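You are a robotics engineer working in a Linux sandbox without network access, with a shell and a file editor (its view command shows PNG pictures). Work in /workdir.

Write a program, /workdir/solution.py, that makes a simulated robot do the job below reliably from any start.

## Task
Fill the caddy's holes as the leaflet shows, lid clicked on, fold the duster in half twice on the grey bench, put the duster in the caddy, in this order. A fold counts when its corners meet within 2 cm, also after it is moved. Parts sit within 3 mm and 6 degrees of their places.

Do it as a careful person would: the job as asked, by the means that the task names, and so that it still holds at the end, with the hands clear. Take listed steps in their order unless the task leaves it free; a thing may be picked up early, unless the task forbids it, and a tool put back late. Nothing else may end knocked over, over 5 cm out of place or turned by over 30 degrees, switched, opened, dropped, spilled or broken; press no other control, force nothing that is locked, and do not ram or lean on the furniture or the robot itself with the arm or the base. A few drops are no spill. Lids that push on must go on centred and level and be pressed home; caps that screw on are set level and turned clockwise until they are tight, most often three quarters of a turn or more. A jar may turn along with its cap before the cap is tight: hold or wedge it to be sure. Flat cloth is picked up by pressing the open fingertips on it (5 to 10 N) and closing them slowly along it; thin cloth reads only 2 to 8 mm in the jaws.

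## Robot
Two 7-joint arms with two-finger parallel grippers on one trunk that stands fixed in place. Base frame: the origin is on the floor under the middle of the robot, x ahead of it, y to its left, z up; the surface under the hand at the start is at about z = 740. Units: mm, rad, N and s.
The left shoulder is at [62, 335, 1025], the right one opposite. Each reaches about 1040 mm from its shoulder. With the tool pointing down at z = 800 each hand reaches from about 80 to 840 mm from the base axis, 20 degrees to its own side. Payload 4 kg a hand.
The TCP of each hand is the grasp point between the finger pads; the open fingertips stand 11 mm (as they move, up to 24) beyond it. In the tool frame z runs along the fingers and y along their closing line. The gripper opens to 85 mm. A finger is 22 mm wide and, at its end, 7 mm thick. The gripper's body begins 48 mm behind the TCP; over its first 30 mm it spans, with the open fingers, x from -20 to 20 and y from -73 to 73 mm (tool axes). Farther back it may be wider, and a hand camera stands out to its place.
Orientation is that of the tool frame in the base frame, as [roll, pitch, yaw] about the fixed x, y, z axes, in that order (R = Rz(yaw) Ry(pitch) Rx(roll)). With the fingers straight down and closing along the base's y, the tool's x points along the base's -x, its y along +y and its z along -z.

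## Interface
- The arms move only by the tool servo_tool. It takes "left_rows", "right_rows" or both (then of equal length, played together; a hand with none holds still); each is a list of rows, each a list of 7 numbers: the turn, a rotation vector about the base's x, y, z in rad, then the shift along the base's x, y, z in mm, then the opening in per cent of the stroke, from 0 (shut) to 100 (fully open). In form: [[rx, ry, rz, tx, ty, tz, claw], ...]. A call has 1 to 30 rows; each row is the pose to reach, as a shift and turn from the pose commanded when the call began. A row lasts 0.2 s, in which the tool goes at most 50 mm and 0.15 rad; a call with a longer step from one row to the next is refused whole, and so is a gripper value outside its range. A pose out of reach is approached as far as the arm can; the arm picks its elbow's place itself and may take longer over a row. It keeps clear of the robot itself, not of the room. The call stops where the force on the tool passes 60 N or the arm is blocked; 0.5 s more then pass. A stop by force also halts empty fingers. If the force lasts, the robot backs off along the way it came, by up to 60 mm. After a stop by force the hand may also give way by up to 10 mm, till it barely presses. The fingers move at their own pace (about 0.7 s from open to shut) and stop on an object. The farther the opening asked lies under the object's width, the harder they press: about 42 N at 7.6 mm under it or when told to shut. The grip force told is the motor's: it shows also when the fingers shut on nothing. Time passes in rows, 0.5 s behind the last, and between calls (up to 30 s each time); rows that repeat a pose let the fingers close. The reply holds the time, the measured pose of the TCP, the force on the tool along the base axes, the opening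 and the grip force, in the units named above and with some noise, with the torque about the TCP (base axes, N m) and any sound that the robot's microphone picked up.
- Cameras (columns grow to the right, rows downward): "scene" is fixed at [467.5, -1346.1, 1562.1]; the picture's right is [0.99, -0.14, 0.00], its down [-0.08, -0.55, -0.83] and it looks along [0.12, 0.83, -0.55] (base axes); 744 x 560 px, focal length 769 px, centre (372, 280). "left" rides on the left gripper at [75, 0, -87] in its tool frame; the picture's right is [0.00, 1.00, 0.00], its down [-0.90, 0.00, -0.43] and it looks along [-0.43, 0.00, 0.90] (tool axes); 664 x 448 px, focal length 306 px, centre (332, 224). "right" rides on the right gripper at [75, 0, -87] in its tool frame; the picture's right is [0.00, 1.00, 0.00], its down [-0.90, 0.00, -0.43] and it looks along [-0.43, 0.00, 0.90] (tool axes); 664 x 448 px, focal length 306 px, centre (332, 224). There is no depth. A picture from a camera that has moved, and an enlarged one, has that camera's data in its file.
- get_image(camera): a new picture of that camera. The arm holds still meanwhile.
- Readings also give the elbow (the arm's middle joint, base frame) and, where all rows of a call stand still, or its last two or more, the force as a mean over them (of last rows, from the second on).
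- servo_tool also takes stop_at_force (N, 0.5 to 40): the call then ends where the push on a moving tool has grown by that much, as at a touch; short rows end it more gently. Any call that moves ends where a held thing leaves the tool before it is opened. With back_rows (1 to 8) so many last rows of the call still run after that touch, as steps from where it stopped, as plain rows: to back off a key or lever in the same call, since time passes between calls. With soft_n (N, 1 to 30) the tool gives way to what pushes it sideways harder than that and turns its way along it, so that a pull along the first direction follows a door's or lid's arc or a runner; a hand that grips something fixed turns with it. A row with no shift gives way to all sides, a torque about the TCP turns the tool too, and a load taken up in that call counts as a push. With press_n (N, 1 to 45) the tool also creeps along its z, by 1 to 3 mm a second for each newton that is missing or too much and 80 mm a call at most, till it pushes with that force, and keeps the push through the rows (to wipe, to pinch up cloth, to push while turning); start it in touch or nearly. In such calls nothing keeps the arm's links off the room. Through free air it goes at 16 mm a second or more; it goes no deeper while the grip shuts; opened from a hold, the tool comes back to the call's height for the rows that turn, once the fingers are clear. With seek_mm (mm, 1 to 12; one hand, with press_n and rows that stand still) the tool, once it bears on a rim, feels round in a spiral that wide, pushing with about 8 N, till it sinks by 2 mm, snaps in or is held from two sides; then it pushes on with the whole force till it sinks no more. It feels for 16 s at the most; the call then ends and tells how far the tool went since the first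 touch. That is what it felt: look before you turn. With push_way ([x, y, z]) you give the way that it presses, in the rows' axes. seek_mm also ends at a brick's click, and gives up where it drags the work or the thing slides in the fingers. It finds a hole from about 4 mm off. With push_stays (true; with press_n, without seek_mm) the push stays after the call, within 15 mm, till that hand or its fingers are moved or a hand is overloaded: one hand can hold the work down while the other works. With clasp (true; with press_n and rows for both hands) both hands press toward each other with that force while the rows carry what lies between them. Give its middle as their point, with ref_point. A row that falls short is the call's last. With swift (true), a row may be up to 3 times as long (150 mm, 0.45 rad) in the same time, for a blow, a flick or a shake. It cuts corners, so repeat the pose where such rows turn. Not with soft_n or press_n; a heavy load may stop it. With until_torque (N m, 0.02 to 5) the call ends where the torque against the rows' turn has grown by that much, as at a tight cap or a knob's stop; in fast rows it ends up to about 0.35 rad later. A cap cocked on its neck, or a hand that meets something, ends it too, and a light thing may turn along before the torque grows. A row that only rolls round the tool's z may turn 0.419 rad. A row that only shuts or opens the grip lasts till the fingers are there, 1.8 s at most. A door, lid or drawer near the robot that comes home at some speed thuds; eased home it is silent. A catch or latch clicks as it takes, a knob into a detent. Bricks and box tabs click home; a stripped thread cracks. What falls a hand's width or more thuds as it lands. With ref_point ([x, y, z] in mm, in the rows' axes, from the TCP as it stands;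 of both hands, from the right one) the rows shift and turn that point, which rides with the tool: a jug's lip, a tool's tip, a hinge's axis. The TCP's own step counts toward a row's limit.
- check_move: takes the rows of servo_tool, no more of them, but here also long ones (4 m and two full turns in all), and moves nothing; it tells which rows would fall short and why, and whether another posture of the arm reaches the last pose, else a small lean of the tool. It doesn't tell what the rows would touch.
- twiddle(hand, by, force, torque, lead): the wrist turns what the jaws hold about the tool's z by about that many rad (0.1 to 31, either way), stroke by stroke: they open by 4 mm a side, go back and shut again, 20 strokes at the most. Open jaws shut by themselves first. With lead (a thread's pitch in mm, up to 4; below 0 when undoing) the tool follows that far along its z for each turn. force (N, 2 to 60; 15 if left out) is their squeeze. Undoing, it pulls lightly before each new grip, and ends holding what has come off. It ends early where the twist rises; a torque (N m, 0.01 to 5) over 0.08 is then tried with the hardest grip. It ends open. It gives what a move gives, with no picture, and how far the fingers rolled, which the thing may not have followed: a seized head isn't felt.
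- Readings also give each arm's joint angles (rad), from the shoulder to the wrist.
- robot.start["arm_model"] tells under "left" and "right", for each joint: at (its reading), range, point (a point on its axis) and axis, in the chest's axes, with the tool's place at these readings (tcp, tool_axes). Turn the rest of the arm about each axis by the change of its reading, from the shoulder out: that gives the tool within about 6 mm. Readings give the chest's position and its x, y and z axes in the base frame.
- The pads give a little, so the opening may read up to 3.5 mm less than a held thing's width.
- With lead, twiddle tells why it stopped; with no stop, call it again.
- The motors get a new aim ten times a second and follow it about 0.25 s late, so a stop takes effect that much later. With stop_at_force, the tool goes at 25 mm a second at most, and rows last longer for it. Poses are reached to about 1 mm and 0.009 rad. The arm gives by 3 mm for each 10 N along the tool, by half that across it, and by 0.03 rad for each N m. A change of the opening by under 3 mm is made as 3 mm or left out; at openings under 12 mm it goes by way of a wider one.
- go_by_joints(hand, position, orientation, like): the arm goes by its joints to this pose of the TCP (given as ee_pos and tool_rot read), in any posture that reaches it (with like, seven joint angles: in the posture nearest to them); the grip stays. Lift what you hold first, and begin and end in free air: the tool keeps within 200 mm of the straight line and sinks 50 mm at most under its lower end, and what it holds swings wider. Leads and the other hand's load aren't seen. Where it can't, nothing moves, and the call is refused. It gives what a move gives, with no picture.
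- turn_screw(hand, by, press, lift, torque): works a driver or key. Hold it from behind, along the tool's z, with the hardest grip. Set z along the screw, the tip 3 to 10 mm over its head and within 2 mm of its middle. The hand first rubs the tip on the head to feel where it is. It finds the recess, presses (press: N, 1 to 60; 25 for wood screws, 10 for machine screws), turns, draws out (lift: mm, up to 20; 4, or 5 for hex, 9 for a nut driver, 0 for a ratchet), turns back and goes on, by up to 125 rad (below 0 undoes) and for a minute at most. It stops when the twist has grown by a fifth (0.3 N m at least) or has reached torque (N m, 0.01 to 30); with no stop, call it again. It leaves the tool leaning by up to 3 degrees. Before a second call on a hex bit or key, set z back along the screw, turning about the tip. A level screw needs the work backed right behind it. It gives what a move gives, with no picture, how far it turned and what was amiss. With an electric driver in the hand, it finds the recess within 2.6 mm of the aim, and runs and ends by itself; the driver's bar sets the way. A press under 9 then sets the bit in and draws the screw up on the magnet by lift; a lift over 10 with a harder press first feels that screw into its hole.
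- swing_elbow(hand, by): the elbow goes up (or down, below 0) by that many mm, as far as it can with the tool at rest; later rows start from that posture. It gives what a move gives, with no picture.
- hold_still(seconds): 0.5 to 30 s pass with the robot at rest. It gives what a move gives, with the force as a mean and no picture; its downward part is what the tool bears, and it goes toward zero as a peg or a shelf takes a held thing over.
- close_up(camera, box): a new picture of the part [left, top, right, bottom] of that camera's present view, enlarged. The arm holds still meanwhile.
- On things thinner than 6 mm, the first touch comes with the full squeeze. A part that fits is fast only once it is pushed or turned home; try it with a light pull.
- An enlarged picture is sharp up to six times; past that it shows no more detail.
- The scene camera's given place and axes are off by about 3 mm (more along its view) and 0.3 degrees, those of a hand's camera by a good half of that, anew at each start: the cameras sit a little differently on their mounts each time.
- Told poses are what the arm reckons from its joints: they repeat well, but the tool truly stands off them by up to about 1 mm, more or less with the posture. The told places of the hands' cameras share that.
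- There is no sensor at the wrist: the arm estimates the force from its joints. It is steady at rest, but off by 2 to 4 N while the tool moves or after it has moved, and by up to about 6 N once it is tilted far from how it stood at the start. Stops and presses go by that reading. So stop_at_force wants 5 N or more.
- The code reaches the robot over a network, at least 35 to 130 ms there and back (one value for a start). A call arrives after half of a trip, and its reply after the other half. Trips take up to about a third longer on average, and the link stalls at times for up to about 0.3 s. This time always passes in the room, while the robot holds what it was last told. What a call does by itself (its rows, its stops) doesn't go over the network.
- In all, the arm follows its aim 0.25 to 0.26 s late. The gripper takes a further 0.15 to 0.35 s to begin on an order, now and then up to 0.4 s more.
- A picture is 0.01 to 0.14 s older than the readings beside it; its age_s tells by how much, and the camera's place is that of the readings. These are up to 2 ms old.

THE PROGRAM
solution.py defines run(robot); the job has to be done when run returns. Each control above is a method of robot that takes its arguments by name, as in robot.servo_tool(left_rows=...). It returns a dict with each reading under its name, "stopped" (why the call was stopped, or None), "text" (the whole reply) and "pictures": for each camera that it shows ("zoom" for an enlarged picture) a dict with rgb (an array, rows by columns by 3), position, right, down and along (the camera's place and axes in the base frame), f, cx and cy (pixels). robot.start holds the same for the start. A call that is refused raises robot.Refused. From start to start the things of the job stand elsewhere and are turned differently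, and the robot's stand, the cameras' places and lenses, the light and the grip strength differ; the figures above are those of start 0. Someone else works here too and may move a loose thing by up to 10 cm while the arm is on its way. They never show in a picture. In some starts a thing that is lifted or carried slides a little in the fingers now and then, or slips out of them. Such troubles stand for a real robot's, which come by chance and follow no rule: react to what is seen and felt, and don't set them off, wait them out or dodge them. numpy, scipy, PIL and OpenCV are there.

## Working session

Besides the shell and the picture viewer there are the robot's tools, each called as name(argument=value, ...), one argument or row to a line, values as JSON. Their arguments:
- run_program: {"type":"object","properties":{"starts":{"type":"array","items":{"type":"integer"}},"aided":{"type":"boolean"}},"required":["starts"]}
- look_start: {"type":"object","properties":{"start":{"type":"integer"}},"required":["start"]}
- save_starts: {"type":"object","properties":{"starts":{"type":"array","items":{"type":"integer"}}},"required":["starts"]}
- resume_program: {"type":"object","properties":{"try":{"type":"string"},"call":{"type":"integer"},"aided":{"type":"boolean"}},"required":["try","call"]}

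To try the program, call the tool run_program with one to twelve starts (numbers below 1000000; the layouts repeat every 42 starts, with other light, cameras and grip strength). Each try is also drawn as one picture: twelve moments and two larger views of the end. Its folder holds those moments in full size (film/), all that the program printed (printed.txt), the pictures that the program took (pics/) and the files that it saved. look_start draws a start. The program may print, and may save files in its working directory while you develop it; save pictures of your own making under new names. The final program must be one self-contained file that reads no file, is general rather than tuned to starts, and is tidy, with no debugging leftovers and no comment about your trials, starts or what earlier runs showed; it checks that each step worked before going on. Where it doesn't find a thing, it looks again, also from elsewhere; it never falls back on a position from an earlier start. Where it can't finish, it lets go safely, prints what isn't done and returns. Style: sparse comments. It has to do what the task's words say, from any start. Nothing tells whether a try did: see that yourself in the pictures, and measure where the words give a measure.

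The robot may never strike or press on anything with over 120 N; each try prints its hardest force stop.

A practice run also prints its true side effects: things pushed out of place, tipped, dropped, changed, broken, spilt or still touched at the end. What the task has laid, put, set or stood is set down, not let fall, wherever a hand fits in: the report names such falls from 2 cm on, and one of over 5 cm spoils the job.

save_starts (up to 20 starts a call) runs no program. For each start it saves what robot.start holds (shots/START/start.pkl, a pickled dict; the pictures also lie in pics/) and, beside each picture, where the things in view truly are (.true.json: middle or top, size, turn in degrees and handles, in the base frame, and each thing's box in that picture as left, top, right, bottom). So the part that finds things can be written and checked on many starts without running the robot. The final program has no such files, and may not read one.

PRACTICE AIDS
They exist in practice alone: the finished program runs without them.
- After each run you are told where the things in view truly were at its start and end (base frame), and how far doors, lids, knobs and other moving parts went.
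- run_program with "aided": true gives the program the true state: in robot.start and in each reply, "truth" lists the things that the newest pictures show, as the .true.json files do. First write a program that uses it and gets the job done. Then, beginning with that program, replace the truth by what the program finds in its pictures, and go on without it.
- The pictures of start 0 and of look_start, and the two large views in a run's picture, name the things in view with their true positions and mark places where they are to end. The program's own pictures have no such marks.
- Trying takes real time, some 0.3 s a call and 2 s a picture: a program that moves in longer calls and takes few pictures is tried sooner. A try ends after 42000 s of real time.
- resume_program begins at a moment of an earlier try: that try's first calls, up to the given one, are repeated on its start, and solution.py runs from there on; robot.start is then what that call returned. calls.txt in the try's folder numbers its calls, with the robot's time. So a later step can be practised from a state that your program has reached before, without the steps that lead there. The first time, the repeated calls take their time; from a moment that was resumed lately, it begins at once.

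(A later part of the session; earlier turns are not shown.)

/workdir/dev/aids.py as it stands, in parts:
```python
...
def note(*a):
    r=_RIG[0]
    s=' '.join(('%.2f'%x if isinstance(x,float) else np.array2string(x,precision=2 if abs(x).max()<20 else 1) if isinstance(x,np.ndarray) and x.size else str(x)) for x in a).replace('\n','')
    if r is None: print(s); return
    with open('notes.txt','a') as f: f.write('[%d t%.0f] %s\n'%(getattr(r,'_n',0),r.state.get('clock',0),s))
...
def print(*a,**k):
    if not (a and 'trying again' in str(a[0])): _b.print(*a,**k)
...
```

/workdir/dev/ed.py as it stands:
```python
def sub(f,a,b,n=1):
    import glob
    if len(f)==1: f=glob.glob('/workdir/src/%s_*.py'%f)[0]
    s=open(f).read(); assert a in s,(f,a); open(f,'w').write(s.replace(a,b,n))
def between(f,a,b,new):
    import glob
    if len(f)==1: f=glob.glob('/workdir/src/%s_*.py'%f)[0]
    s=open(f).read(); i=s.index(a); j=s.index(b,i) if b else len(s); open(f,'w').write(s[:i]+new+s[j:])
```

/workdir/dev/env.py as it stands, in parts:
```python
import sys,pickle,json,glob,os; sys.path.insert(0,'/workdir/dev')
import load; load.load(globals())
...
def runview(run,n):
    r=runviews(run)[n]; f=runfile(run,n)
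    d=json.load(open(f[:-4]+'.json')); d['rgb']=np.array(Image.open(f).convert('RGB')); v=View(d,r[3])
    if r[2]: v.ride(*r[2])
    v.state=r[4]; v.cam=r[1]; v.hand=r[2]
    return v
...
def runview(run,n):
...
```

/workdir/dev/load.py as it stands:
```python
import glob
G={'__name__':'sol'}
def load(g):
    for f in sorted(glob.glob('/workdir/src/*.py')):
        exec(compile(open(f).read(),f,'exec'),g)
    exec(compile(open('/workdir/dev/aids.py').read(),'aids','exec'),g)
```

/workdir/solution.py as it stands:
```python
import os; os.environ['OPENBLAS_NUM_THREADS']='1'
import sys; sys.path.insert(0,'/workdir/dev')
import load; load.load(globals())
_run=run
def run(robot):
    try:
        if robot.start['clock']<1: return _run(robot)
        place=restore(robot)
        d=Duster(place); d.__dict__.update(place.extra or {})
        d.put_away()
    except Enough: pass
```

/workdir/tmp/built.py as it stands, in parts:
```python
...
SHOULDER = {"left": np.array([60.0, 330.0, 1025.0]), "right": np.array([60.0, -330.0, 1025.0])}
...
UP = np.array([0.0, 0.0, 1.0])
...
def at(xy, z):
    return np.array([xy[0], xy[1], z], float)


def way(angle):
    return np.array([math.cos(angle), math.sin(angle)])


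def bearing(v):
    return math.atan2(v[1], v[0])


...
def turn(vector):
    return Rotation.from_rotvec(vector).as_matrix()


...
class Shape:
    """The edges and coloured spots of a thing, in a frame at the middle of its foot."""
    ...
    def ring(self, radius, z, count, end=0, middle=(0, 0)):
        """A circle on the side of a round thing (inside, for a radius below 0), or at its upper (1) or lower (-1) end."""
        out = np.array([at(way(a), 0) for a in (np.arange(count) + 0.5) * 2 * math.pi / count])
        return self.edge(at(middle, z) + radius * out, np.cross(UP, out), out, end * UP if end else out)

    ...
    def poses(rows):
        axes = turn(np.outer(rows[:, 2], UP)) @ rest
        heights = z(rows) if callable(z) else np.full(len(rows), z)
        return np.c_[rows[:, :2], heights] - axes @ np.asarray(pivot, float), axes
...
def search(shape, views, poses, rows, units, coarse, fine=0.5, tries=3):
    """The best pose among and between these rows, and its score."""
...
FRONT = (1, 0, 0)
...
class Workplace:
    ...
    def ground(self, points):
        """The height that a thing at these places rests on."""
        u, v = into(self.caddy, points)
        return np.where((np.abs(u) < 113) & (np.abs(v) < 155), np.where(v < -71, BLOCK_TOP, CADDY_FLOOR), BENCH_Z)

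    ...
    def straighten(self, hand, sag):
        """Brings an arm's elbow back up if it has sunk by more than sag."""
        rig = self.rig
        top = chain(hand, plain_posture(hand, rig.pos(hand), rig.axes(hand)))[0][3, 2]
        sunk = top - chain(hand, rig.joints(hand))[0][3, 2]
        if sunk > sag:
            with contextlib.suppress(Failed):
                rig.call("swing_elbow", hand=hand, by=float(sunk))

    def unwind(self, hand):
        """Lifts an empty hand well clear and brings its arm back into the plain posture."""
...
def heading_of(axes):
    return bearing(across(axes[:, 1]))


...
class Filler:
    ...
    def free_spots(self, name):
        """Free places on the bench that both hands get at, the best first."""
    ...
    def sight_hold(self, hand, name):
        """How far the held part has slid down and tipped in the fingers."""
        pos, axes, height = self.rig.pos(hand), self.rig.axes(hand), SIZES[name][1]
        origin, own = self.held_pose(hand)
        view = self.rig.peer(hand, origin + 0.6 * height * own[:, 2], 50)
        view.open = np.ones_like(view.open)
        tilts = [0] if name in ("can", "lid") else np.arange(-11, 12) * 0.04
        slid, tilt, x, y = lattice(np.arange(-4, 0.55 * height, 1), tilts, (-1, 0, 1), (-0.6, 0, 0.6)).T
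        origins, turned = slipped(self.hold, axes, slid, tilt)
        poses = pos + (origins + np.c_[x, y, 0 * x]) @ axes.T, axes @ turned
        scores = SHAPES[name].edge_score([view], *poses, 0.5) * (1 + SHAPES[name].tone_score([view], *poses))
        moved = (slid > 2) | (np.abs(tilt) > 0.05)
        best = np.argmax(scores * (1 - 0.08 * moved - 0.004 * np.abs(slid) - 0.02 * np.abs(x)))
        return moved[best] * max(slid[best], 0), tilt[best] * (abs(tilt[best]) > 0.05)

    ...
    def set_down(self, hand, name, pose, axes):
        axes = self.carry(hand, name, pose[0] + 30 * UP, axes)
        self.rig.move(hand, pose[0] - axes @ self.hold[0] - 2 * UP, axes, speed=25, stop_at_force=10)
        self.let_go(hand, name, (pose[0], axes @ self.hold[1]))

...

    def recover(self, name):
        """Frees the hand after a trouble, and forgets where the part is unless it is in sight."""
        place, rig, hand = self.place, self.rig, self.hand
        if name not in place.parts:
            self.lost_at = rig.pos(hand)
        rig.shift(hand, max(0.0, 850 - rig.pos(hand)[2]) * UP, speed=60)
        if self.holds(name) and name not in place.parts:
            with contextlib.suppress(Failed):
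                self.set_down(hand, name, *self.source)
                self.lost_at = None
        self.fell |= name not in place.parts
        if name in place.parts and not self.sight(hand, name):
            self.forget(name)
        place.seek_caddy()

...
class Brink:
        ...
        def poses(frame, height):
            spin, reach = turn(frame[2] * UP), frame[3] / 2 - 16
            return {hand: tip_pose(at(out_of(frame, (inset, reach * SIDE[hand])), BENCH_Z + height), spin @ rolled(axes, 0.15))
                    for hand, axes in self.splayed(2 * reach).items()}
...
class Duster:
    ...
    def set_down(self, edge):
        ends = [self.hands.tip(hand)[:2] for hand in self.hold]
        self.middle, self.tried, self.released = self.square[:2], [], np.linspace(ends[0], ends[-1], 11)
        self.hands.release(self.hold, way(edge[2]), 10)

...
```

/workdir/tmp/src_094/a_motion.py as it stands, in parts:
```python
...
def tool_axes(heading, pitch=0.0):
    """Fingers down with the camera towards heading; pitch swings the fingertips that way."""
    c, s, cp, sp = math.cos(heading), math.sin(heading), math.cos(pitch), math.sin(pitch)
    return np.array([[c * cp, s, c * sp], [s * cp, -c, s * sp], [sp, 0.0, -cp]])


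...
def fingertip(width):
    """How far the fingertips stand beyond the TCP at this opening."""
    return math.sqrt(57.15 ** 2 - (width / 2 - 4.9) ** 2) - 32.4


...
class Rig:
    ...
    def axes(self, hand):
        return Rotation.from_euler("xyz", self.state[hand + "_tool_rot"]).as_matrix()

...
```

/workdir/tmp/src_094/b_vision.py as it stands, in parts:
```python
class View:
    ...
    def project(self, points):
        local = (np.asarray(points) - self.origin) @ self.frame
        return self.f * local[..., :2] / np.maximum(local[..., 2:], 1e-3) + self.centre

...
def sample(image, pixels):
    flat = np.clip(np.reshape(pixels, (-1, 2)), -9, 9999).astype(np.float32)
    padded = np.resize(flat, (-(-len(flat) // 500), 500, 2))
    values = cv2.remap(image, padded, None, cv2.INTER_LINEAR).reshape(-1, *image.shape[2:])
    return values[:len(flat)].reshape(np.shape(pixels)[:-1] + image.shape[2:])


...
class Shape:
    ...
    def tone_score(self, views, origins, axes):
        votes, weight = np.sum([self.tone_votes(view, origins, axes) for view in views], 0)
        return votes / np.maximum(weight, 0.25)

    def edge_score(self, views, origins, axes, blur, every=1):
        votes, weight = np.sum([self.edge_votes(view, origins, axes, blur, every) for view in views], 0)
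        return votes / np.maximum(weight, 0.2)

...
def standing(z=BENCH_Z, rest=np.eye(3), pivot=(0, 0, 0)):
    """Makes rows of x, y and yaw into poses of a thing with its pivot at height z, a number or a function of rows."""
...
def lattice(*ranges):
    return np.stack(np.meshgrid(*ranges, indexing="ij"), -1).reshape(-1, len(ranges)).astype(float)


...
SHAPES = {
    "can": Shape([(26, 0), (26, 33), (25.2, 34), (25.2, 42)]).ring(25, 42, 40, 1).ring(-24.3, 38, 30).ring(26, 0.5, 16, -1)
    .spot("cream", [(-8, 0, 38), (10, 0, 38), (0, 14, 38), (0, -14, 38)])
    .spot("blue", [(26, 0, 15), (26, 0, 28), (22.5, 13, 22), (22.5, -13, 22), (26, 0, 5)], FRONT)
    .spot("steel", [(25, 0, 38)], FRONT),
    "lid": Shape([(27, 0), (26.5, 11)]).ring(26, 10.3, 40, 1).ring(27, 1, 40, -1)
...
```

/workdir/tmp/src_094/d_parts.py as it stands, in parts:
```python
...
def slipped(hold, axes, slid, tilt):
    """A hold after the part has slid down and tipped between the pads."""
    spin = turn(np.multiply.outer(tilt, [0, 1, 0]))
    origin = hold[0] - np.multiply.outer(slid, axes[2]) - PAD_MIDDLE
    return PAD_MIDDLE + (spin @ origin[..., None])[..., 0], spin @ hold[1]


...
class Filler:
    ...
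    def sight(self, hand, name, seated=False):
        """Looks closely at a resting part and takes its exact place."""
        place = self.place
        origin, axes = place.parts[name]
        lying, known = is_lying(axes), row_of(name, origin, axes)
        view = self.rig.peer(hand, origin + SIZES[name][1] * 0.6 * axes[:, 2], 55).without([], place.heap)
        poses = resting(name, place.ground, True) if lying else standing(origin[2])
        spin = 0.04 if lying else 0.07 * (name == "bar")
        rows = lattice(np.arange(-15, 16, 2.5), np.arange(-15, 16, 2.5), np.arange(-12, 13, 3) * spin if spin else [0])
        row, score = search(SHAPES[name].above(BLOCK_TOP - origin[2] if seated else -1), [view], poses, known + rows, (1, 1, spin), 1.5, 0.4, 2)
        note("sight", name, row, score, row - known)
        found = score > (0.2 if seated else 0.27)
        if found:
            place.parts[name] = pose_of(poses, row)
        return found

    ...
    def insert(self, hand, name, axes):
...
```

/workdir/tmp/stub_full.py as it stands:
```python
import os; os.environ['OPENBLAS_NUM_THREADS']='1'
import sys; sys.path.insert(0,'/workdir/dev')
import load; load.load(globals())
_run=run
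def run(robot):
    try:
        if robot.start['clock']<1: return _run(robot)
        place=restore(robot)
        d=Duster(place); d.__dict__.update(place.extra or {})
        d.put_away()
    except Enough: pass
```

View /workdir/tmp/a.png

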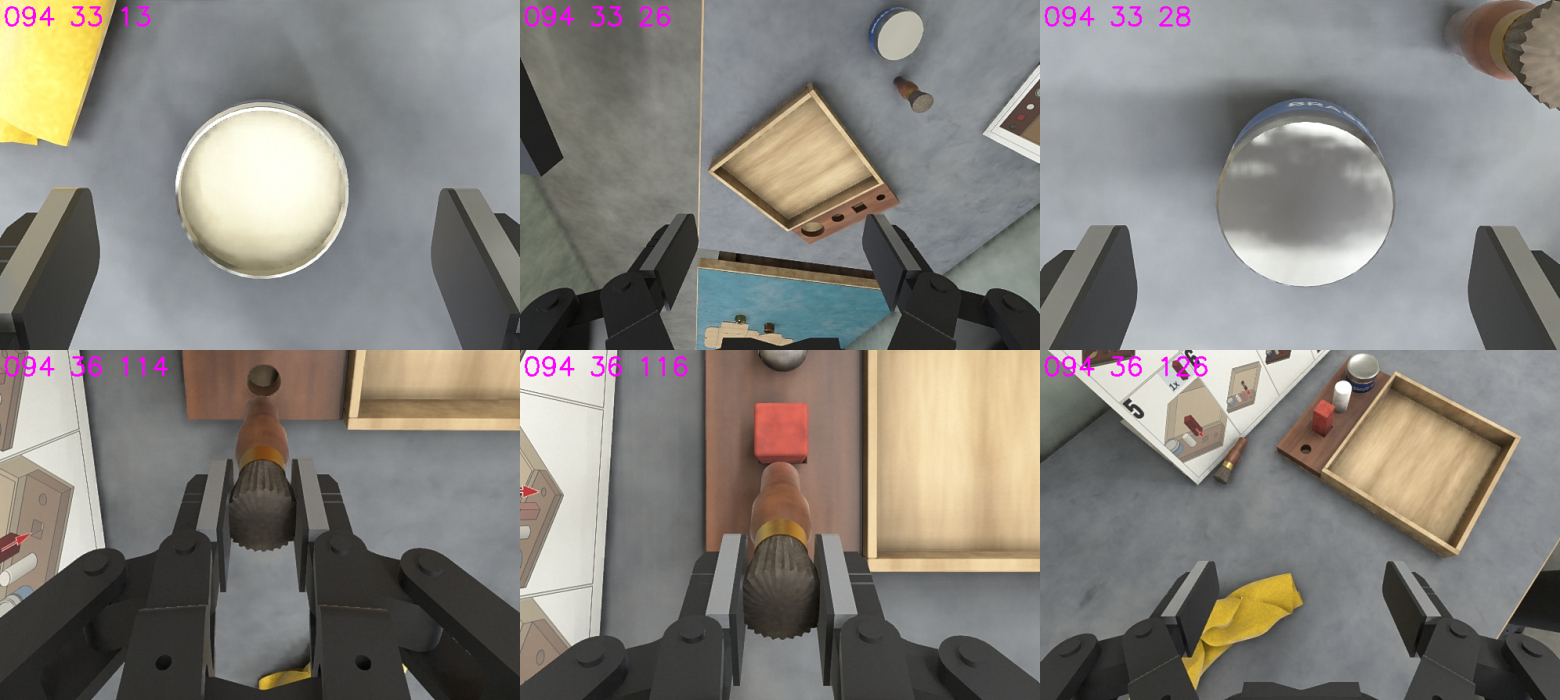

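```bash
cd /workdir && sed -n '/^def can_shape\|^SHAPES/,$p' src/b_vision.py | head -32; cat > tmp/t1.py <<'EOF'
import sys; sys.path.insert(0,'/workdir/dev')
from env import *
for n,row in ((13,(727,15.7,0)),(28,(702.8,-80.6,0)),(30,(702.8,-80.6,0)),(26,(704.7,-79.4,0))):
    v=runview('094_start33',n); P=standing()(np.array([row])); S=SHAPES['can']
    print(n,S.edge_score([v],*P,.5),S.tone_score([v],*P), np.array2string(sample(v.tones,v.project(np.array(row)+[(0,0,42),(12,0,42),(-12,0,42),(0,14,42)])),precision=2).replace('\n',''))
v=runview('094_start36',114); pos,axes=v.hand[:2]; v.open=np.ones_like(v.open)
hold=(np.array([0,0,39+fingertip(20)-14]),tool_axes(0.).T)
slid, tilt, x, y = lattice(np.arange(-4, 45, 1), np.arange(-11, 12) * 0.04, (-1, 0, 1), (-0.6, 0, 0.6)).T
o,t=slipped(hold,axes,slid,tilt); P=pos+(o+np.c_[x,y,0*x])@axes.T,axes@t
e,tn=SHAPES['brush'].edge_score([v],*P,.5),SHAPES['brush'].tone_score([v],*P)
for a in np.unique(tilt)[::2]:
    k=np.argmax(e*(1+tn)*(tilt==a)); print('%.2f %d %.3f %.2f'%(a,slid[k],e[k],tn[k]),end=' | ')
EOF
python3 tmp/t1.py; echo; grep -h "slide" runs/*/notes.txt | awk '($6>0.05||$6<-0.05)' | cut -c1-100 | sed 's/^\[[^]]*\]//' | sort | uniq | head -40
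```

```text
SHAPES = {
    "can": Shape([(26, 0), (26, 33), (25.2, 34), (25.2, 42)]).ring(25, 42, 40, 1).ring(-24.3, 38, 30).ring(26, 0.5, 16, -1)
    .spot("cream", [(-8, 0, 38), (10, 0, 38), (0, 14, 38), (0, -14, 38)])
    .spot("blue", [(26, 0, 15), (26, 0, 28), (22.5, 13, 22), (22.5, -13, 22), (26, 0, 5)], FRONT)
    .spot("steel", [(25, 0, 38)], FRONT),
    "lid": Shape([(27, 0), (26.5, 11)]).ring(26, 10.3, 40, 1).ring(27, 1, 40, -1)
    .spot("steel", [(0, 0, 11), (18, 0, 11), (-18, 0, 11), (0, 18, 11), (0, -18, 11)]),
    "stick": Shape([(13, 0), (13, 56)]).ring(12.6, 55.5, 28, 1).ring(12.8, 0.5, 16, -1)
    .spot("white", [(6, 0, 56), (-6, 6, 56), (-6, -6, 56)]).spot("pale", [(13, 0, z) for z in (18, 32, 46)], FRONT),
    "bar": bar_shape(),
    "brush": Shape([(8, 0), (8, 18), (10, 32), (10, 46), (8, 51), (8, 58), (12.2, 80)]).ring(12.1, 80, 28, 1)
    .ring(7.3, 0.6, 14, -1).ring(8.3, 50, 12).ring(8.3, 57, 12).spot("bristle", [(5, 0, 80), (-4, 4, 80), (-4, -4, 80)])
    .spot("handle", [(9, 0, 26), (10, 0, 40)], FRONT).spot("brass", [(8, y, 54) for y in (-3, 0, 3)], FRONT)
    .spot("bristle", [(9.5, 0, 66), (11, 0, 74)], FRONT),
}
PARTS = tuple(SHAPES)


def pad_shape(width):
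    """The outline of the finger pads in the tool frame, as the hand's own camera sees it."""
    shape, tip = Shape(), fingertip(width)
    for y in (width / 2, -width / 2):
        out = math.copysign(1, y)
        shape.line((10, y + 1.5 * out, tip - 2.7), (10, y + 6 * out, tip - 2.7), 12, FRONT, FRONT)
        shape.line((11, y + 6.3 * out, tip - 14), (11, y + 6.3 * out, tip - 6), 8, FRONT, FRONT)
        shape.line((-11, y, tip - 30), (-11, y, tip - 7), 12, FRONT, FRONT)
        shape.line((-5, y, tip), (5, y, tip), 12, FRONT, FRONT)
    return shape


def mount_offset(views, width):
    """Where a hand's camera truly sits against its told place, from the sight of its fingers."""
13 [0.6] [1.] [[ 0.05 -0.12  0.29] [-0.02  0.04 -0.28] [ 0.03 -0.04  0.5 ] [ 0.01 -0.03 -0.4 ]]
28 [0.5] [0.] [[-0.   -0.01 -0.03] [-0.01 -0.01 -0.01] [-0.   -0.01 -0.03] [-0.   -0.01  0.01]]
30 [0.5] [0.1] [[-0.   -0.01 -0.05] [-0.01 -0.   -0.04] [ 0.   -0.01 -0.04] [-0.   -0.01 -0.02]]
26 [0.7] [0.9] [[0. 0. 0.] [0. 0. 0.] [0. 0. 0.] [0. 0. 0.]]
-0.44 27 0.514 1.00 | -0.36 29 0.460 1.00 | -0.28 33 0.455 1.00 | -0.20 32 0.443 0.97 | -0.12 31 0.460 0.80 | -0.04 34 0.469 0.80 | 0.04 33 0.466 0.80 | 0.12 33 0.417 0.80 | 0.20 32 0.353 0.80 | 0.28 32 0.360 0.80 | 0.36 31 0.322 0.80 | 0.44 31 0.299 0.80 | 
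 slide bar -0.25 0.25 TRUE(tool) [-17.9  -3.8  26.6] tilt 21 pitch 0.4
 slide bar -0.25 0.51 TRUE(tool) [-0.6  2.2 -2. ] tilt 1 pitch 0.6
 slide bar -0.25 0.56 TRUE(tool) [ 0.9 -0.3  0.6] tilt 0 pitch -0.0
 slide bar -0.25 0.58 TRUE(tool) [ 0.1 -0.2  0. ] tilt 0 pitch 0.2
 slide bar -0.25 0.59 TRUE(tool) [ 1.6 -0.4 -0.2] tilt 0 pitch 0.0
 slide bar -0.25 0.59 TRUE(tool) [1.1 1.6 0.8] tilt 0 pitch 0.6
 slide bar -0.25 0.68 TRUE(tool) [ 0.3  0.5 -0.5] tilt 0 pitch 0.0
 slide bar -0.25 0.69 TRUE(tool) [ 0.6 -0.   0.1] tilt 0 pitch 0.2
 slide bar -0.25 0.70 TRUE(tool) [ 1. -0.  0.] tilt 1 pitch -0.0
 slide bar -0.25 0.70 TRUE(tool) [0.8 0.1 0. ] tilt 0 pitch 0.9
 slide bar -0.25 0.70 TRUE(tool) [1.1 0.1 0.7] tilt 1 pitch -0.0
 slide bar -0.25 0.75 TRUE(tool) [-0.3  0.4  0.3] tilt 0 pitch 0.2
 slide bar -0.50 0.37 TRUE(tool) [-7.8 -1.9 19. ] tilt 1 pitch 0.4
 slide bar -0.50 0.58 TRUE(tool) [-0.1  0.3  0.4] tilt 0 pitch 0.0
 slide bar -0.50 0.59 TRUE(tool) [ 0.1 -0.4 -0.2] tilt 90 pitch -0.6
 slide bar -0.50 0.62 TRUE(tool) [-0.1  0.2 -0. ] tilt 0 pitch 0.0
 slide bar -0.50 0.66 TRUE(tool) [-0.6 -0.1 -0.1] tilt 0 pitch 0.0
 slide bar -0.50 0.67 TRUE(tool) [-0.  -0.2 -0.3] tilt 0 pitch -0.0
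 slide bar -0.50 0.68 TRUE(tool) [-1.4  1.5 -0.4] tilt 2 pitch 0.4
 slide bar -0.50 0.69 TRUE(tool) [-0.7  0.2  0.5] tilt 0 pitch 0.2
 slide bar -0.50 0.70 TRUE(tool) [-0.4 -1.3  0.9] tilt 0 pitch 0.4
 slide bar -0.50 0.76 TRUE(tool) [ 0.4  0.5 -0.7] tilt 1 pitch 0.2
 slide bar -0.75 0.64 TRUE(tool) [-0.2 -0.2  0.8] tilt 0 pitch 0.0
 slide bar -0.75 0.64 TRUE(tool) [-0.3  0.1  0.1] tilt 1 pitch 0.0
 slide bar -0.75 0.69 TRUE(tool) [-0.4 -1.1 -0.2] tilt 0 pitch 0.4
 slide bar -0.75 0.73 TRUE(tool) [-0.4  0.9  0.6] tilt 180 pitch 0.9
 slide bar -0.75 0.73 TRUE(tool) [-0.7  0.1 -0.5] tilt 180 pitch 0.0
 slide bar -1.00 0.59 TRUE(tool) [ 0.8  0.4 -0.8] tilt 0 pitch 0.0
 slide bar -1.00 0.62 TRUE(tool) [ 0.3  0.3 -0.2] tilt 0 pitch 0.0
 slide bar -1.00 0.68 TRUE(tool) [ 0.4  0.7 -0.3] tilt 0 pitch 0.2
 slide bar -1.00 0.69 TRUE(tool) [ 0.8 -0.   0.4] tilt 0 pitch 0.4
 slide bar -1.00 0.71 TRUE(tool) [-0.4  1.6 -1.7] tilt 0 pitch 0.4
 slide bar -1.00 0.72 TRUE(tool) [ 1.3 -0.7 -0.5] tilt 1 pitch 0.0
 slide bar -1.00 0.75 TRUE(tool) [-0.2 -0.1  0.1] tilt 180 pitch 0.9
 slide bar -1.25 0.64 TRUE(tool) [-0.2 -0.7  0.4] tilt 179 pitch 0.9
 slide bar -1.25 0.64 TRUE(tool) [-0.6 -0.9  0.3] tilt 179 pitch 0.4
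 slide bar -1.25 0.69 TRUE(tool) [ 0.8  0.5 -0.1] tilt 0 pitch -0.0
 slide bar -1.25 0.69 TRUE(tool) [-0.5  0.5 -0.2] tilt 1 pitch -0.3
 slide bar -1.25 0.74 TRUE(tool) [ 0.1  0.3 -0.4] tilt 180 pitch 0.9
 slide bar -1.50 0.61 TRUE(tool) [-0.4  0.3  0.4] tilt 89 pitch 0.8
```

```bash
cd /workdir && grep -h "slide" runs/*/notes.txt | awk '$8=="TRUE(tool)" && ($6>0.05||$6<-0.05||$5>12)' | cut -c1-100 | sed 's/^\[[^]]*\]//' | sort | uniq | head -30;  grep -h "slide" runs/*/notes.txt | awk '$8=="TRUE(tool)"' | wc -l; grep -h "sight can" runs/*/notes.txt | sed 's/.*can \[[^]]*\] //' | cut -d' ' -f1 | sort -n | uniq -c | tr '\n' ' ' | sed 's/  */ /g'
```

```text
 slide brush 25.00 -0.44 0.53 TRUE(tool) [-0.4 -0.3 34.7] tilt 1 pitch 0.0
129
 3 0.01 6 0.02 7 0.03 1 0.04 1 0.10 1 0.12 4 0.31 3 0.33 3 0.34 5 0.35 4 0.36 5 0.38 9 0.39 10 0.40 6 0.41 8 0.42 8 0.43 11 0.44 10 0.45 17 0.46 13 0.47 11 0.48 8 0.49 6 0.50 6 0.51 9 0.52 8 0.53 11 0.54 2 0.55 4 0.56 2 0.57 3 0.58 2 0.59 5 0.60 1 0.61 1 0.62 2 0.63 4 0.64 6 0.65 4 0.66 3 0.67 4 0.68 8 0.69 3 0.70 12 0.71 2 0.72 3 0.73 2 0.74 7 0.75 3 0.76 3 0.77 1 0.79 
```

```bash
cd /workdir && cat > tmp/e2.py <<'EOF'
import sys; sys.path.insert(0,'/workdir/dev')
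from ed import *
sub('b','''PARTS = tuple(SHAPES)
''','''PARTS = tuple(SHAPES)
UPTURNED_BASE = Shape([(26, 0), (26, 42)]).ring(25.6, 42, 40, 1).spot("steel", lattice((-10, 10), (-10, 10), [42]))
UPTURNED_LABEL = Shape([(26, 0), (26, 42)]).spot("blue", [at(26 * way(angle), 37.5) for angle in (-0.5, 0, 0.5)], FRONT)
''')
sub('d','''        note("sight", name, row, score, row - known)
''','''        if name == "can" and self.fell and not lying and not seated:
            other, match = search(UPTURNED_BASE, [view], poses, known + rows, (1, 1, 0), 1.5, 0.4, 2)
            self.upside_down = match > 0.3 and (score < 0.27 or UPTURNED_LABEL.tone_score([view], *poses(other[None]))[0] > 0.6)
            note("upturned?", score, match, UPTURNED_LABEL.tone_score([view], *poses(other[None])), self.upside_down)
            row, score = (other, match) if self.upside_down else (row, score)
        note("sight", name, row, score, row - known)
''')
sub('d','- 0.004 * np.abs(slid) -','- 0.004 * np.abs(slid) - 0.5 * np.abs(tilt) -')
sub('d','''            with contextlib.suppress(Failed):
                self.set_down(hand, name, *self.source)
                self.lost_at = None
''','''            self.put_back(hand, name)
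''')
sub('d','''    def recover(self, name):''','''    def put_back(self, hand, name):
        """Sets the held part down as it was taken, or else in the same way on a free spot."""
        (origin, own), axes = self.source
        goals = [self.source]
        for spot, swing in itertools.product(self.free_spots(None)[:24:8], (0, 1.2, -1.2)):
            spin = turn((bearing(spot - SHOULDER[hand]) + swing - heading_of(axes)) * UP)
            goals.append(((spot + (origin[2] - self.place.ground(origin)) * UP, spin @ own), spin @ axes))
        for goal in goals:
            with contextlib.suppress(Failed):
                self.set_down(hand, name, *goal)
                self.lost_at = None
                return

    def recover(self, name):''')
EOF
python3 tmp/e2.py; python3 dev/build.py tmp/built.py; cp tmp/stub_full.py solution.py; rm -rf runs/094_*/pics
```

```text
undefined set()
twice []
2658 lines, longest 149
```

run_program(
  starts=[25,26,31,32,33,34,36,100,101,104,105,3],
  aided=true,
)

```text
start 25: the program ran to its end; ended at 787 s after 374 calls; force stops 0; side effects: none; picture: runs/095_start25/film.png
truly, at the start (base frame, mm): wooden caddy middle [655.0, -485.0, 757.0], turned 136.0 degrees; blue polish can middle [566.0, -110.0, 761.0], turned 46.0 degrees; white lime stick middle [713.0, -191.0, 768.0], turned 63.0 degrees; red rouge bar middle [514.0, 14.0, 771.0], turned 76.0 degrees; dabbing brush middle [473.0, -47.0, 781.0], turned -176.0 degrees; can lid middle [588.0, 99.0, 745.0], turned -58.0 degrees; duster middle [746.0, 137.0, 759.0], its own corners [[777.0, 211.0, 741.0], [755.0, 137.0, 741.0], [721.0, -10.0, 741.0], [651.0, 141.0, 743.0]], 26% lying open; grey bench top [775.0, -180.0, 740.0],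 turned -90.0 degrees; caddy top [626.0, -515.0, 746.0], turned 136.0 degrees
truly, at the end (base frame, mm): wooden caddy middle [654.0, -486.0, 757.0], turned 136.0 degrees; blue polish can middle [786.0, -457.0, 767.0], turned 17.0 degrees; white lime stick middle [740.0, -411.0, 774.0], turned 18.0 degrees; red rouge bar middle [703.0, -375.0, 777.0], turned -45.0 degrees; dabbing brush middle [669.0, -341.0, 787.0], turned 110.0 degrees; can lid middle [786.0, -457.0, 786.0], turned -163.0 degrees; duster middle [645.0, -516.0, 748.0], its own corners [[745.0, -519.0, 751.0], [747.0, -515.0, 747.0], [738.0, -510.0, 759.0], [745.0, -515.0, 751.0]], 27% lying open; grey bench top [775.0, -180.0, 740.0], turned -90.0 degrees; caddy top [625.0, -516.0, 746.0], turned 136.0 degrees
filled | 0:0.23 C 0.25 0.57 0.36 0:0.36 C 0.61 0:0.64 C 0.81 0:0.86 1:10 (8) (2) 2:7 (11) 3:15 (16)

start 26: the program ran to its end; ended at 920 s after 481 calls; force stops 0; side effects: none; picture: runs/095_start26/film.png
truly, at the start (base frame, mm): wooden caddy middle [656.0, -497.0, 757.0], turned -2.0 degrees; blue polish can middle [482.0, 422.0, 761.0], turned -179.0 degrees; white lime stick middle [414.0, 66.0, 768.0], turned 133.0 degrees; red rouge bar middle [525.0, 193.0, 771.0], turned -103.0 degrees; dabbing brush middle [629.0, -212.0, 781.0], turned -138.0 degrees; can lid middle [573.0, -86.0, 745.0], turned 132.0 degrees; duster middle [642.0, 245.0, 762.0], its own corners [[668.0, 331.0, 741.0], [650.0, 245.0, 741.0], [655.0, 102.0, 741.0], [587.0, 260.0, 768.0]], 24% lying open; grey bench top [725.0, -130.0, 740.0], turned -90.0 degrees; caddy top [658.0, -455.0, 746.0], turned -2.0 degrees; leaflet middle [858.0, -71.0, 873.0], turned -72.0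 degrees
truly, at the end (base frame, mm): wooden caddy middle [656.0, -498.0, 757.0], turned -2.0 degrees; blue polish can middle [579.0, -608.0, 767.0], turned 43.0 degrees; white lime stick middle [645.0, -610.0, 774.0], turned 85.0 degrees; red rouge bar middle [696.0, -613.0, 777.0], turned -92.0 degrees; dabbing brush middle [743.0, -614.0, 787.0], turned 174.0 degrees; can lid middle [579.0, -608.0, 786.0], turned 100.0 degrees; duster middle [539.0, 6.0, 743.0], its own corners [[624.0, -152.0, 743.0], [393.0, -144.0, 741.0], [402.0, 129.0, 741.0], [619.0, 99.0, 777.0]], 74% lying open; grey bench top [725.0, -130.0, 740.0], turned -90.0 degrees; caddy top [658.0, -456.0, 746.0], turned -2.0 degrees
filled | 0:0.22 C 0.29 0.49 0.64 0:0.66 C 0.65 0:0.68 C 0.73 0:0.72 C 0:0.62 H 0.62 0:0.62 C 0.70 0:0.71 C 0.72 0:0.75 C 0.73 0:0.74 C 0.74 0:0.74 0:0.74 0:0.75

start 31: the program ran to its end; ended at 655 s after 326 calls; force stops 0; side effects: none; picture: runs/095_start31/film.png
truly, at the start (base frame, mm): wooden caddy middle [543.0, -253.0, 757.0], turned 149.0 degrees; blue polish can middle [403.0, 465.0, 761.0], turned 119.0 degrees; white lime stick middle [424.0, -7.0, 768.0], turned -137.0 degrees; red rouge bar middle [343.0, 193.0, 771.0], turned 42.0 degrees; dabbing brush middle [384.0, 259.0, 781.0], turned 177.0 degrees; can lid middle [344.0, 324.0, 745.0], turned -123.0 degrees; duster middle [596.0, 313.0, 756.0], its own corners [[651.0, 397.0, 741.0], [606.0, 327.0, 741.0], [526.0, 171.0, 741.0], [570.0, 310.0, 788.0]], 26% lying open; grey bench top [625.0, -30.0, 740.0], turned -90.0 degrees; caddy top [522.0, -289.0, 746.0], turned 149.0 degrees
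truly, at the end (base frame, mm): wooden caddy middle [543.0, -252.0, 757.0], turned 149.0 degrees; blue polish can middle [665.0, -193.0, 767.0], turned 58.0 degrees; white lime stick middle [608.0, -159.0, 774.0], turned 147.0 degrees; red rouge bar middle [564.0, -132.0, 777.0], turned -31.0 degrees; dabbing brush middle [524.0, -109.0, 787.0], turned 163.0 degrees; can lid middle [665.0, -193.0, 786.0], turned 116.0 degrees; duster middle [518.0, -278.0, 749.0], its own corners [[496.0, -182.0, 747.0], [489.0, -186.0, 750.0], [501.0, -177.0, 747.0], [490.0, -186.0, 748.0]], 27% lying open; grey bench top [625.0, -30.0, 740.0], turned -90.0 degrees; caddy top [522.0, -288.0, 746.0], turned 149.0 degrees
filled | 0:0.22 C 0.34 0.42 0.65 0:0.70 1:27 (19) (9) 2:18 (16) 3:15 (17)

start 32: the program ran to its end; ended at 746 s after 370 calls; force stops 0; side effects: none; picture: runs/095_start32/film.png
truly, at the start (base frame, mm): wooden caddy middle [521.0, -392.0, 757.0], turned 5.0 degrees; blue polish can middle [595.0, -2.0, 761.0], turned 131.0 degrees; white lime stick middle [425.0, 355.0, 768.0], turned 145.0 degrees; red rouge bar middle [426.0, 190.0, 771.0], turned 83.0 degrees; dabbing brush middle [549.0, -153.0, 781.0], turned 98.0 degrees; can lid middle [429.0, 60.0, 745.0], turned -52.0 degrees; duster middle [551.0, 322.0, 762.0], its own corners [[562.0, 423.0, 741.0], [566.0, 324.0, 741.0], [524.0, 172.0, 741.0], [608.0, 315.0, 741.0]], 21% lying open; grey bench top [625.0, -30.0, 740.0], turned -90.0 degrees; caddy top [517.0, -351.0, 746.0], turned 5.0 degrees; leaflet middle [846.0, -138.0, 873.0], turned -84.0 degrees
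truly, at the end (base frame, mm): wooden caddy middle [521.0, -392.0, 757.0], turned 5.0 degrees; blue polish can middle [457.0, -511.0, 767.0], turned 60.0 degrees; white lime stick middle [523.0, -506.0, 774.0], turned -160.0 degrees; red rouge bar middle [574.0, -501.0, 777.0], turned 4.0 degrees; dabbing brush middle [621.0, -497.0, 787.0], turned 83.0 degrees; can lid middle [457.0, -511.0, 786.0], turned -97.0 degrees; duster middle [520.0, -358.0, 748.0], its own corners [[604.0, -416.0, 748.0], [599.0, -421.0, 747.0], [597.0, -419.0, 750.0], [604.0, -418.0, 749.0]], 27% lying open; grey bench top [625.0, -30.0, 740.0], turned -90.0 degrees; caddy top [517.0, -351.0, 746.0], turned 5.0 degrees
filled | 0:0.19 C 0.36 0.45 0.83 0:0.85 1:3 (5) (2) 2:7 (8) 3:7 (10)

start 33: the program ran to its end; ended at 994 s after 533 calls; force stops 0; side effects: none; picture: runs/095_start33/film.png
truly, at the start (base frame, mm): wooden caddy middle [681.0, -348.0, 757.0], turned 53.0 degrees; blue polish can middle [727.0, 16.0, 761.0], turned -17.0 degrees; white lime stick middle [579.0, 333.0, 768.0], turned 76.0 degrees; red rouge bar middle [582.0, 438.0, 771.0], turned -30.0 degrees; dabbing brush middle [749.0, -136.0, 781.0], turned -166.0 degrees; can lid middle [528.0, 145.0, 745.0], turned -60.0 degrees; duster middle [735.0, 197.0, 760.0], its own corners [[776.0, 290.0, 741.0], [751.0, 196.0, 741.0], [661.0, 64.0, 741.0], [723.0, 159.0, 767.0]], 23% lying open; grey bench top [825.0, -30.0, 740.0], turned -90.0 degrees; caddy top [647.0, -323.0, 746.0], turned 53.0 degrees
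truly, at the end (base frame, mm): wooden caddy middle [679.0, -348.0, 757.0], turned 53.0 degrees; blue polish can middle [725.0, -475.0, 767.0], turned -69.0 degrees; white lime stick middle [765.0, -422.0, 774.0], turned 70.0 degrees; red rouge bar middle [795.0, -381.0, 777.0], turned 53.0 degrees; dabbing brush middle [823.0, -344.0, 788.0], turned -143.0 degrees; can lid middle [725.0, -475.0, 786.0], turned -97.0 degrees; duster middle [671.0, -13.0, 744.0], its own corners [[535.0, 130.0, 741.0], [518.0, -68.0, 741.0], [722.0, -136.0, 741.0], [763.0, 118.0, 745.0]], 69% lying open; grey bench top [825.0, -30.0, 740.0], turned -90.0 degrees; caddy top [645.0, -323.0, 746.0], turned 53.0 degrees
filled | 0:0.19 C 0.32 0.35 0:0.35 C 0.27 0.78 0:0.77 H 0.69 0:0.76 0:0.78 0:0.78 0:0.78 C 0.84 0:0.86 1:46 C 0:0.41 C 0.26 0:0.28 C 0.40 0.68 0:0.69

start 34: the program ran to its end; ended at 623 s after 331 calls; force stops 0; side effects: none; picture: runs/095_start34/film.png
truly, at the start (base frame, mm): wooden caddy middle [551.0, -511.0, 757.0], turned -141.0 degrees; blue polish can middle [458.0, 25.0, 761.0], turned 166.0 degrees; white lime stick middle [528.0, -170.0, 768.0], turned -1.0 degrees; red rouge bar middle [423.0, 269.0, 771.0], turned -25.0 degrees; dabbing brush middle [503.0, 187.0, 781.0], turned 9.0 degrees; can lid middle [606.0, -126.0, 745.0], turned -18.0 degrees; duster middle [653.0, 225.0, 759.0], its own corners [[682.0, 316.0, 741.0], [656.0, 240.0, 741.0], [590.0, 85.0, 741.0], [691.0, 213.0, 749.0]], 22% lying open; grey bench top [675.0, -130.0, 740.0], turned -90.0 degrees; caddy top [577.0, -544.0, 746.0], turned -141.0 degrees; leaflet middle [806.0, -61.0, 873.0], turned -78.0 degrees
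truly, at the end (base frame, mm): wooden caddy middle [551.0, -511.0, 757.0], turned -141.0 degrees; blue polish can middle [537.0, -378.0, 767.0], turned 116.0 degrees; white lime stick middle [486.0, -419.0, 774.0], turned 23.0 degrees; red rouge bar middle [446.0, -452.0, 777.0], turned -51.0 degrees; dabbing brush middle [410.0, -482.0, 787.0], turned 3.0 degrees; can lid middle [537.0, -378.0, 786.0], turned 6.0 degrees; duster middle [579.0, -537.0, 748.0], its own corners [[587.0, -439.0, 747.0], [584.0, -441.0, 748.0], [585.0, -438.0, 749.0], [592.0, -442.0, 750.0]], 27% lying open; grey bench top [675.0, -130.0, 740.0], turned -90.0 degrees; caddy top [577.0, -544.0, 746.0], turned -141.0 degrees
filled | 0:0.20 C 0.35 0.60 0:0.63 C 0.83 0:0.89 1:7 (6) (7) 2:10 (12) 3:8 (9)

start 36: the program ran to its end; ended at 819 s after 394 calls; force stops 0; side effects: none; picture: runs/095_start36/film.png
truly, at the start (base frame, mm): wooden caddy middle [602.0, 183.0, 757.0], turned 97.0 degrees; blue polish can middle [483.0, 890.0, 761.0], turned 72.0 degrees; white lime stick middle [364.0, 531.0, 768.0], turned 57.0 degrees; red rouge bar middle [418.0, 550.0, 771.0], turned 159.0 degrees; dabbing brush middle [444.0, 453.0, 781.0], turned 71.0 degrees; can lid middle [380.0, 361.0, 745.0], turned -123.0 degrees; duster middle [615.0, 596.0, 761.0], its own corners [[632.0, 700.0, 741.0], [619.0, 618.0, 740.0], [566.0, 457.0, 741.0], [653.0, 569.0, 744.0]], 20% lying open; grey bench top [675.0, 320.0, 740.0], turned -90.0 degrees; caddy top [560.0, 178.0, 746.0], turned 97.0 degrees
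truly, at the end (base frame, mm): wooden caddy middle [603.0, 183.0, 757.0], turned 96.0 degrees; blue polish can middle [723.0, 122.0, 767.0], turned 4.0 degrees; white lime stick middle [716.0, 187.0, 774.0], turned -57.0 degrees; red rouge bar middle [710.0, 238.0, 777.0], turned 6.0 degrees; dabbing brush middle [705.0, 285.0, 788.0], turned -28.0 degrees; can lid middle [723.0, 122.0, 786.0], turned -11.0 degrees; duster middle [647.0, -158.0, 766.0], its own corners [[605.0, -218.0, 762.0], [650.0, -22.0, 741.0], [629.0, -257.0, 770.0], [645.0, -144.0, 741.0]], 17% lying open; grey bench top [675.0, 320.0, 740.0], turned -90.0 degrees; caddy top [561.0, 179.0, 746.0], turned 96.0 degrees; brass pill box middle [485.0, -740.0, 751.0], turned -90.0 degrees; brown mailer left inner wall middle [473.0, -833.0, 741.0], turned to 0.0 degrees (shut 90.0, open 0.0); copper napkin ring middle [610.0, -795.0, 753.0], turned -90.0 degrees; brown mailer left wall top middle [473.0, -865.0, 741.0], turned to 0.0 degrees (shut 90.0, open 0.0); brown mailer left front ear middle [386.0, -904.0, 741.0], turned to -0.0 degrees (shut 90.0, open 0.0); brown mailer left outer wall middle [473.0, -898.0, 741.0], turned to -0.0 degrees (shut 90.0, open 0.0)
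truly, parts that move: brown mailer left inner wall turns from 90 (shut) to 0 (open) degrees: 0 at the start, 0 to 0 on the way, 0 at the end; brown mailer left wall top turns from 90 (shut) to 0 (open) degrees: 0 at the start, 0 to 0 on the way, 0 at the end; brown mailer left front ear turns from 90 (shut) to 0 (open) degrees: -0 at the start, -0 to -0 on the way, -0 at the end; brown mailer left outer wall turns from 90 (shut) to 0 (open) degrees: -0 at the start, -0 to -0 on the way, -0 at the end
filled | 0:0.17 0:0.32 C 0.34 0:0.35 C 0.20 0:0.21 C 0:0.21 C 0.38 0.60 0.41 0.25 0:0.27 C 0.20 0:0.24 C 0.28 0.11 0:0.14

start 100: the program ran to its end; ended at 669 s after 335 calls; force stops 0; side effects: none; picture: runs/095_start100/film.png
truly, at the start (base frame, mm): wooden caddy middle [566.0, -431.0, 757.0], turned 87.0 degrees; blue polish can middle [686.0, -219.0, 761.0], turned -88.0 degrees; white lime stick middle [539.0, -215.0, 768.0], turned -133.0 degrees; red rouge bar middle [455.0, 84.0, 771.0], turned -31.0 degrees; dabbing brush middle [474.0, -45.0, 781.0], turned -177.0 degrees; can lid middle [477.0, 266.0, 745.0], turned 28.0 degrees; duster middle [556.0, 157.0, 759.0], its own corners [[597.0, 254.0, 749.0], [560.0, 171.0, 741.0], [486.0, 25.0, 741.0], [577.0, 106.0, 742.0]], 22% lying open; grey bench top [675.0, -130.0, 740.0], turned -90.0 degrees; caddy top [524.0, -429.0, 746.0], turned 87.0 degrees
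truly, at the end (base frame, mm): wooden caddy middle [566.0, -432.0, 757.0], turned 87.0 degrees; blue polish can middle [675.0, -512.0, 767.0], turned -120.0 degrees; white lime stick middle [678.0, -447.0, 774.0], turned 119.0 degrees; red rouge bar middle [681.0, -396.0, 777.0], turned -93.0 degrees; dabbing brush middle [684.0, -348.0, 788.0], turned -120.0 degrees; can lid middle [675.0, -512.0, 786.0], turned -95.0 degrees; duster middle [524.0, -423.0, 751.0], its own corners [[605.0, -360.0, 748.0], [607.0, -360.0, 747.0], [603.0, -367.0, 751.0], [597.0, -366.0, 749.0]], 26% lying open; grey bench top [675.0, -130.0, 740.0], turned -90.0 degrees; caddy top [524.0, -430.0, 746.0], turned 87.0 degrees
filled | 0:0.19 C 0.32 0:0.33 C 0.30 0:0.41 C 0.67 0:0.69 1:10 (2) (3) 2:8 (8) 3:11 (12)

start 101: the program ran to its end; ended at 785 s after 391 calls; force stops 0; side effects: none; picture: runs/095_start101/film.png
truly, at the start (base frame, mm): wooden caddy middle [595.0, -285.0, 757.0], turned 177.0 degrees; blue polish can middle [519.0, 440.0, 761.0], turned -55.0 degrees; white lime stick middle [376.0, 152.0, 768.0], turned 30.0 degrees; red rouge bar middle [368.0, 205.0, 771.0], turned -139.0 degrees; dabbing brush middle [515.0, 1.0, 781.0], turned -146.0 degrees; can lid middle [448.0, 311.0, 745.0], turned -87.0 degrees; duster middle [644.0, 241.0, 759.0], its own corners [[700.0, 327.0, 741.0], [651.0, 257.0, 741.0], [561.0, 106.0, 741.0], [703.0, 194.0, 741.0]], 23% lying open; grey bench top [675.0, -30.0, 740.0], turned -90.0 degrees; caddy top [592.0, -327.0, 746.0], turned 177.0 degrees
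truly, at the end (base frame, mm): wooden caddy middle [595.0, -285.0, 757.0], turned 177.0 degrees; blue polish can middle [674.0, -176.0, 767.0], turned -150.0 degrees; white lime stick middle [609.0, -173.0, 774.0], turned -33.0 degrees; red rouge bar middle [558.0, -169.0, 777.0], turned 177.0 degrees; dabbing brush middle [511.0, -167.0, 787.0], turned -175.0 degrees; can lid middle [674.0, -176.0, 786.0], turned -150.0 degrees; duster middle [601.0, -317.0, 749.0], its own corners [[671.0, -250.0, 751.0], [682.0, -251.0, 747.0], [678.0, -254.0, 748.0], [672.0, -251.0, 750.0]], 27% lying open; grey bench top [675.0, -30.0, 740.0], turned -90.0 degrees; caddy top [592.0, -327.0, 746.0], turned 177.0 degrees
filled | 0:0.20 C 0.33 0.48 0.59 0.47 0:0.48 C 0.72 0:0.74 EAR 0:1.00 1:11 (6) (11) 2:12 (13) 3:11 (13)

start 104: the program ran to its end; ended at 828 s after 423 calls; force stops 0; side effects: none; picture: runs/095_start104/film.png
truly, at the start (base frame, mm): wooden caddy middle [638.0, -247.0, 757.0], turned -13.0 degrees; blue polish can middle [571.0, 301.0, 761.0], turned 152.0 degrees; white lime stick middle [444.0, -249.0, 768.0], turned -126.0 degrees; red rouge bar middle [466.0, -28.0, 771.0], turned 93.0 degrees; dabbing brush middle [399.0, 73.0, 781.0], turned 84.0 degrees; can lid middle [470.0, 69.0, 745.0], turned 23.0 degrees; duster middle [672.0, 145.0, 761.0], its own corners [[709.0, 241.0, 741.0], [679.0, 153.0, 741.0], [629.0, -1.0, 741.0], [728.0, 90.0, 741.0]], 22% lying open; grey bench top [725.0, -130.0, 740.0], turned -90.0 degrees; caddy top [648.0, -207.0, 746.0], turned -13.0 degrees
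truly, at the end (base frame, mm): wooden caddy middle [639.0, -248.0, 757.0], turned -13.0 degrees; blue polish can middle [541.0, -340.0, 767.0], turned 116.0 degrees; white lime stick middle [605.0, -356.0, 774.0], turned -155.0 degrees; red rouge bar middle [655.0, -367.0, 777.0], turned 76.0 degrees; dabbing brush middle [701.0, -378.0, 787.0], turned 32.0 degrees; can lid middle [541.0, -340.0, 786.0], turned -42.0 degrees; duster middle [591.0, 88.0, 742.0], its own corners [[667.0, 253.0, 747.0], [431.0, 231.0, 741.0], [459.0, -68.0, 741.0], [664.0, -49.0, 753.0]], 82% lying open; grey bench top [725.0, -130.0, 740.0], turned -90.0 degrees; caddy top [649.0, -207.0, 746.0], turned -13.0 degrees
filled | 0:0.19 C 0.37 0.39 0.26 0:0.29 H 0.23 0:0.29 H 0.19 0:0.19 C 0:0.26 C 0.22 0:0.22 C 0:0.26 C 0.29 0.34 0.83 0:0.83

start 105: the program ran to its end; ended at 940 s after 473 calls; force stops 0; side effects: none; picture: runs/095_start105/film.png
truly, at the start (base frame, mm): wooden caddy middle [560.0, -427.0, 757.0], turned -147.0 degrees; blue polish can middle [440.0, 120.0, 761.0], turned -165.0 degrees; white lime stick middle [455.0, -145.0, 768.0], turned 70.0 degrees; red rouge bar middle [416.0, -15.0, 771.0], turned 55.0 degrees; dabbing brush middle [384.0, -122.0, 781.0], turned -94.0 degrees; can lid middle [436.0, 245.0, 745.0], turned -158.0 degrees; duster middle [651.0, 142.0, 760.0], its own corners [[682.0, 243.0, 741.0], [663.0, 145.0, 741.0], [612.0, 3.0, 741.0], [648.0, 116.0, 756.0]], 19% lying open; grey bench top [675.0, -180.0, 740.0], turned -90.0 degrees; caddy top [583.0, -462.0, 746.0], turned -147.0 degrees; leaflet middle [883.0, -241.0, 873.0], turned -98.0 degrees
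truly, at the end (base frame, mm): wooden caddy middle [560.0, -427.0, 757.0], turned -147.0 degrees; blue polish can middle [560.0, -292.0, 767.0], turned 139.0 degrees; white lime stick middle [506.0, -329.0, 774.0], turned 73.0 degrees; red rouge bar middle [463.0, -356.0, 777.0], turned 34.0 degrees; dabbing brush middle [423.0, -382.0, 787.0], turned -90.0 degrees; can lid middle [560.0, -292.0, 786.0], turned -177.0 degrees; duster middle [592.0, -460.0, 748.0], its own corners [[605.0, -356.0, 749.0], [606.0, -359.0, 748.0], [605.0, -362.0, 747.0], [610.0, -362.0, 750.0]], 28% lying open; grey bench top [675.0, -180.0, 740.0], turned -90.0 degrees; caddy top [583.0, -462.0, 746.0], turned -147.0 degrees
filled | 0:0.17 C 0.19 0.30 0.46 0.68 0:0.70 C 0.67 0:0.71 C 0.72 0:0.72 C 0.68 0:0.72 C 0.72 0:0.72 C 0.83 0:0.87 1:6 (2) (4) 2:5 (6) 3:7 (9)

start 3: the program ran to its end; ended at 922 s after 478 calls; force stops 0; side effects: none; picture: runs/095_start3/film.png
truly, at the start (base frame, mm): wooden caddy middle [450.0, -322.0, 757.0], turned -63.0 degrees; blue polish can middle [492.0, 36.0, 761.0], turned -165.0 degrees; white lime stick middle [416.0, 9.0, 768.0], turned -13.0 degrees; red rouge bar middle [379.0, 295.0, 771.0], turned -24.0 degrees; dabbing brush middle [316.0, 66.0, 781.0], turned -57.0 degrees; can lid middle [271.0, 341.0, 745.0], turned -16.0 degrees; duster middle [559.0, 255.0, 759.0], its own corners [[562.0, 352.0, 741.0], [559.0, 275.0, 740.0], [546.0, 114.0, 741.0], [571.0, 152.0, 770.0]], 18% lying open; grey bench top [575.0, -80.0, 740.0], turned -90.0 degrees; caddy top [488.0, -303.0, 746.0], turned -63.0 degrees; leaflet middle [801.0, 1.0, 873.0], turned -90.0 degrees
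truly, at the end (base frame, mm): wooden caddy middle [451.0, -322.0, 757.0], turned -64.0 degrees; blue polish can middle [317.0, -307.0, 767.0], turned 161.0 degrees; white lime stick middle [347.0, -365.0, 774.0], turned -123.0 degrees; red rouge bar middle [369.0, -411.0, 777.0], turned 116.0 degrees; dabbing brush middle [390.0, -453.0, 788.0], turned -176.0 degrees; can lid middle [317.0, -307.0, 786.0], turned 87.0 degrees; duster middle [491.0, -289.0, 749.0], its own corners [[527.0, -196.0, 747.0], [532.0, -205.0, 758.0], [526.0, -195.0, 748.0], [529.0, -197.0, 747.0]], 26% lying open; grey bench top [575.0, -80.0, 740.0], turned -90.0 degrees; caddy top [489.0, -304.0, 746.0], turned -64.0 degrees
filled | 0:0.17 C 0.20 0:0.24 C 0.19 0:0.20 C 0.34 0:0.39 C 0.73 0:0.79 1:9 (8) (8) 2:17 (17) 3:15 (16)
```

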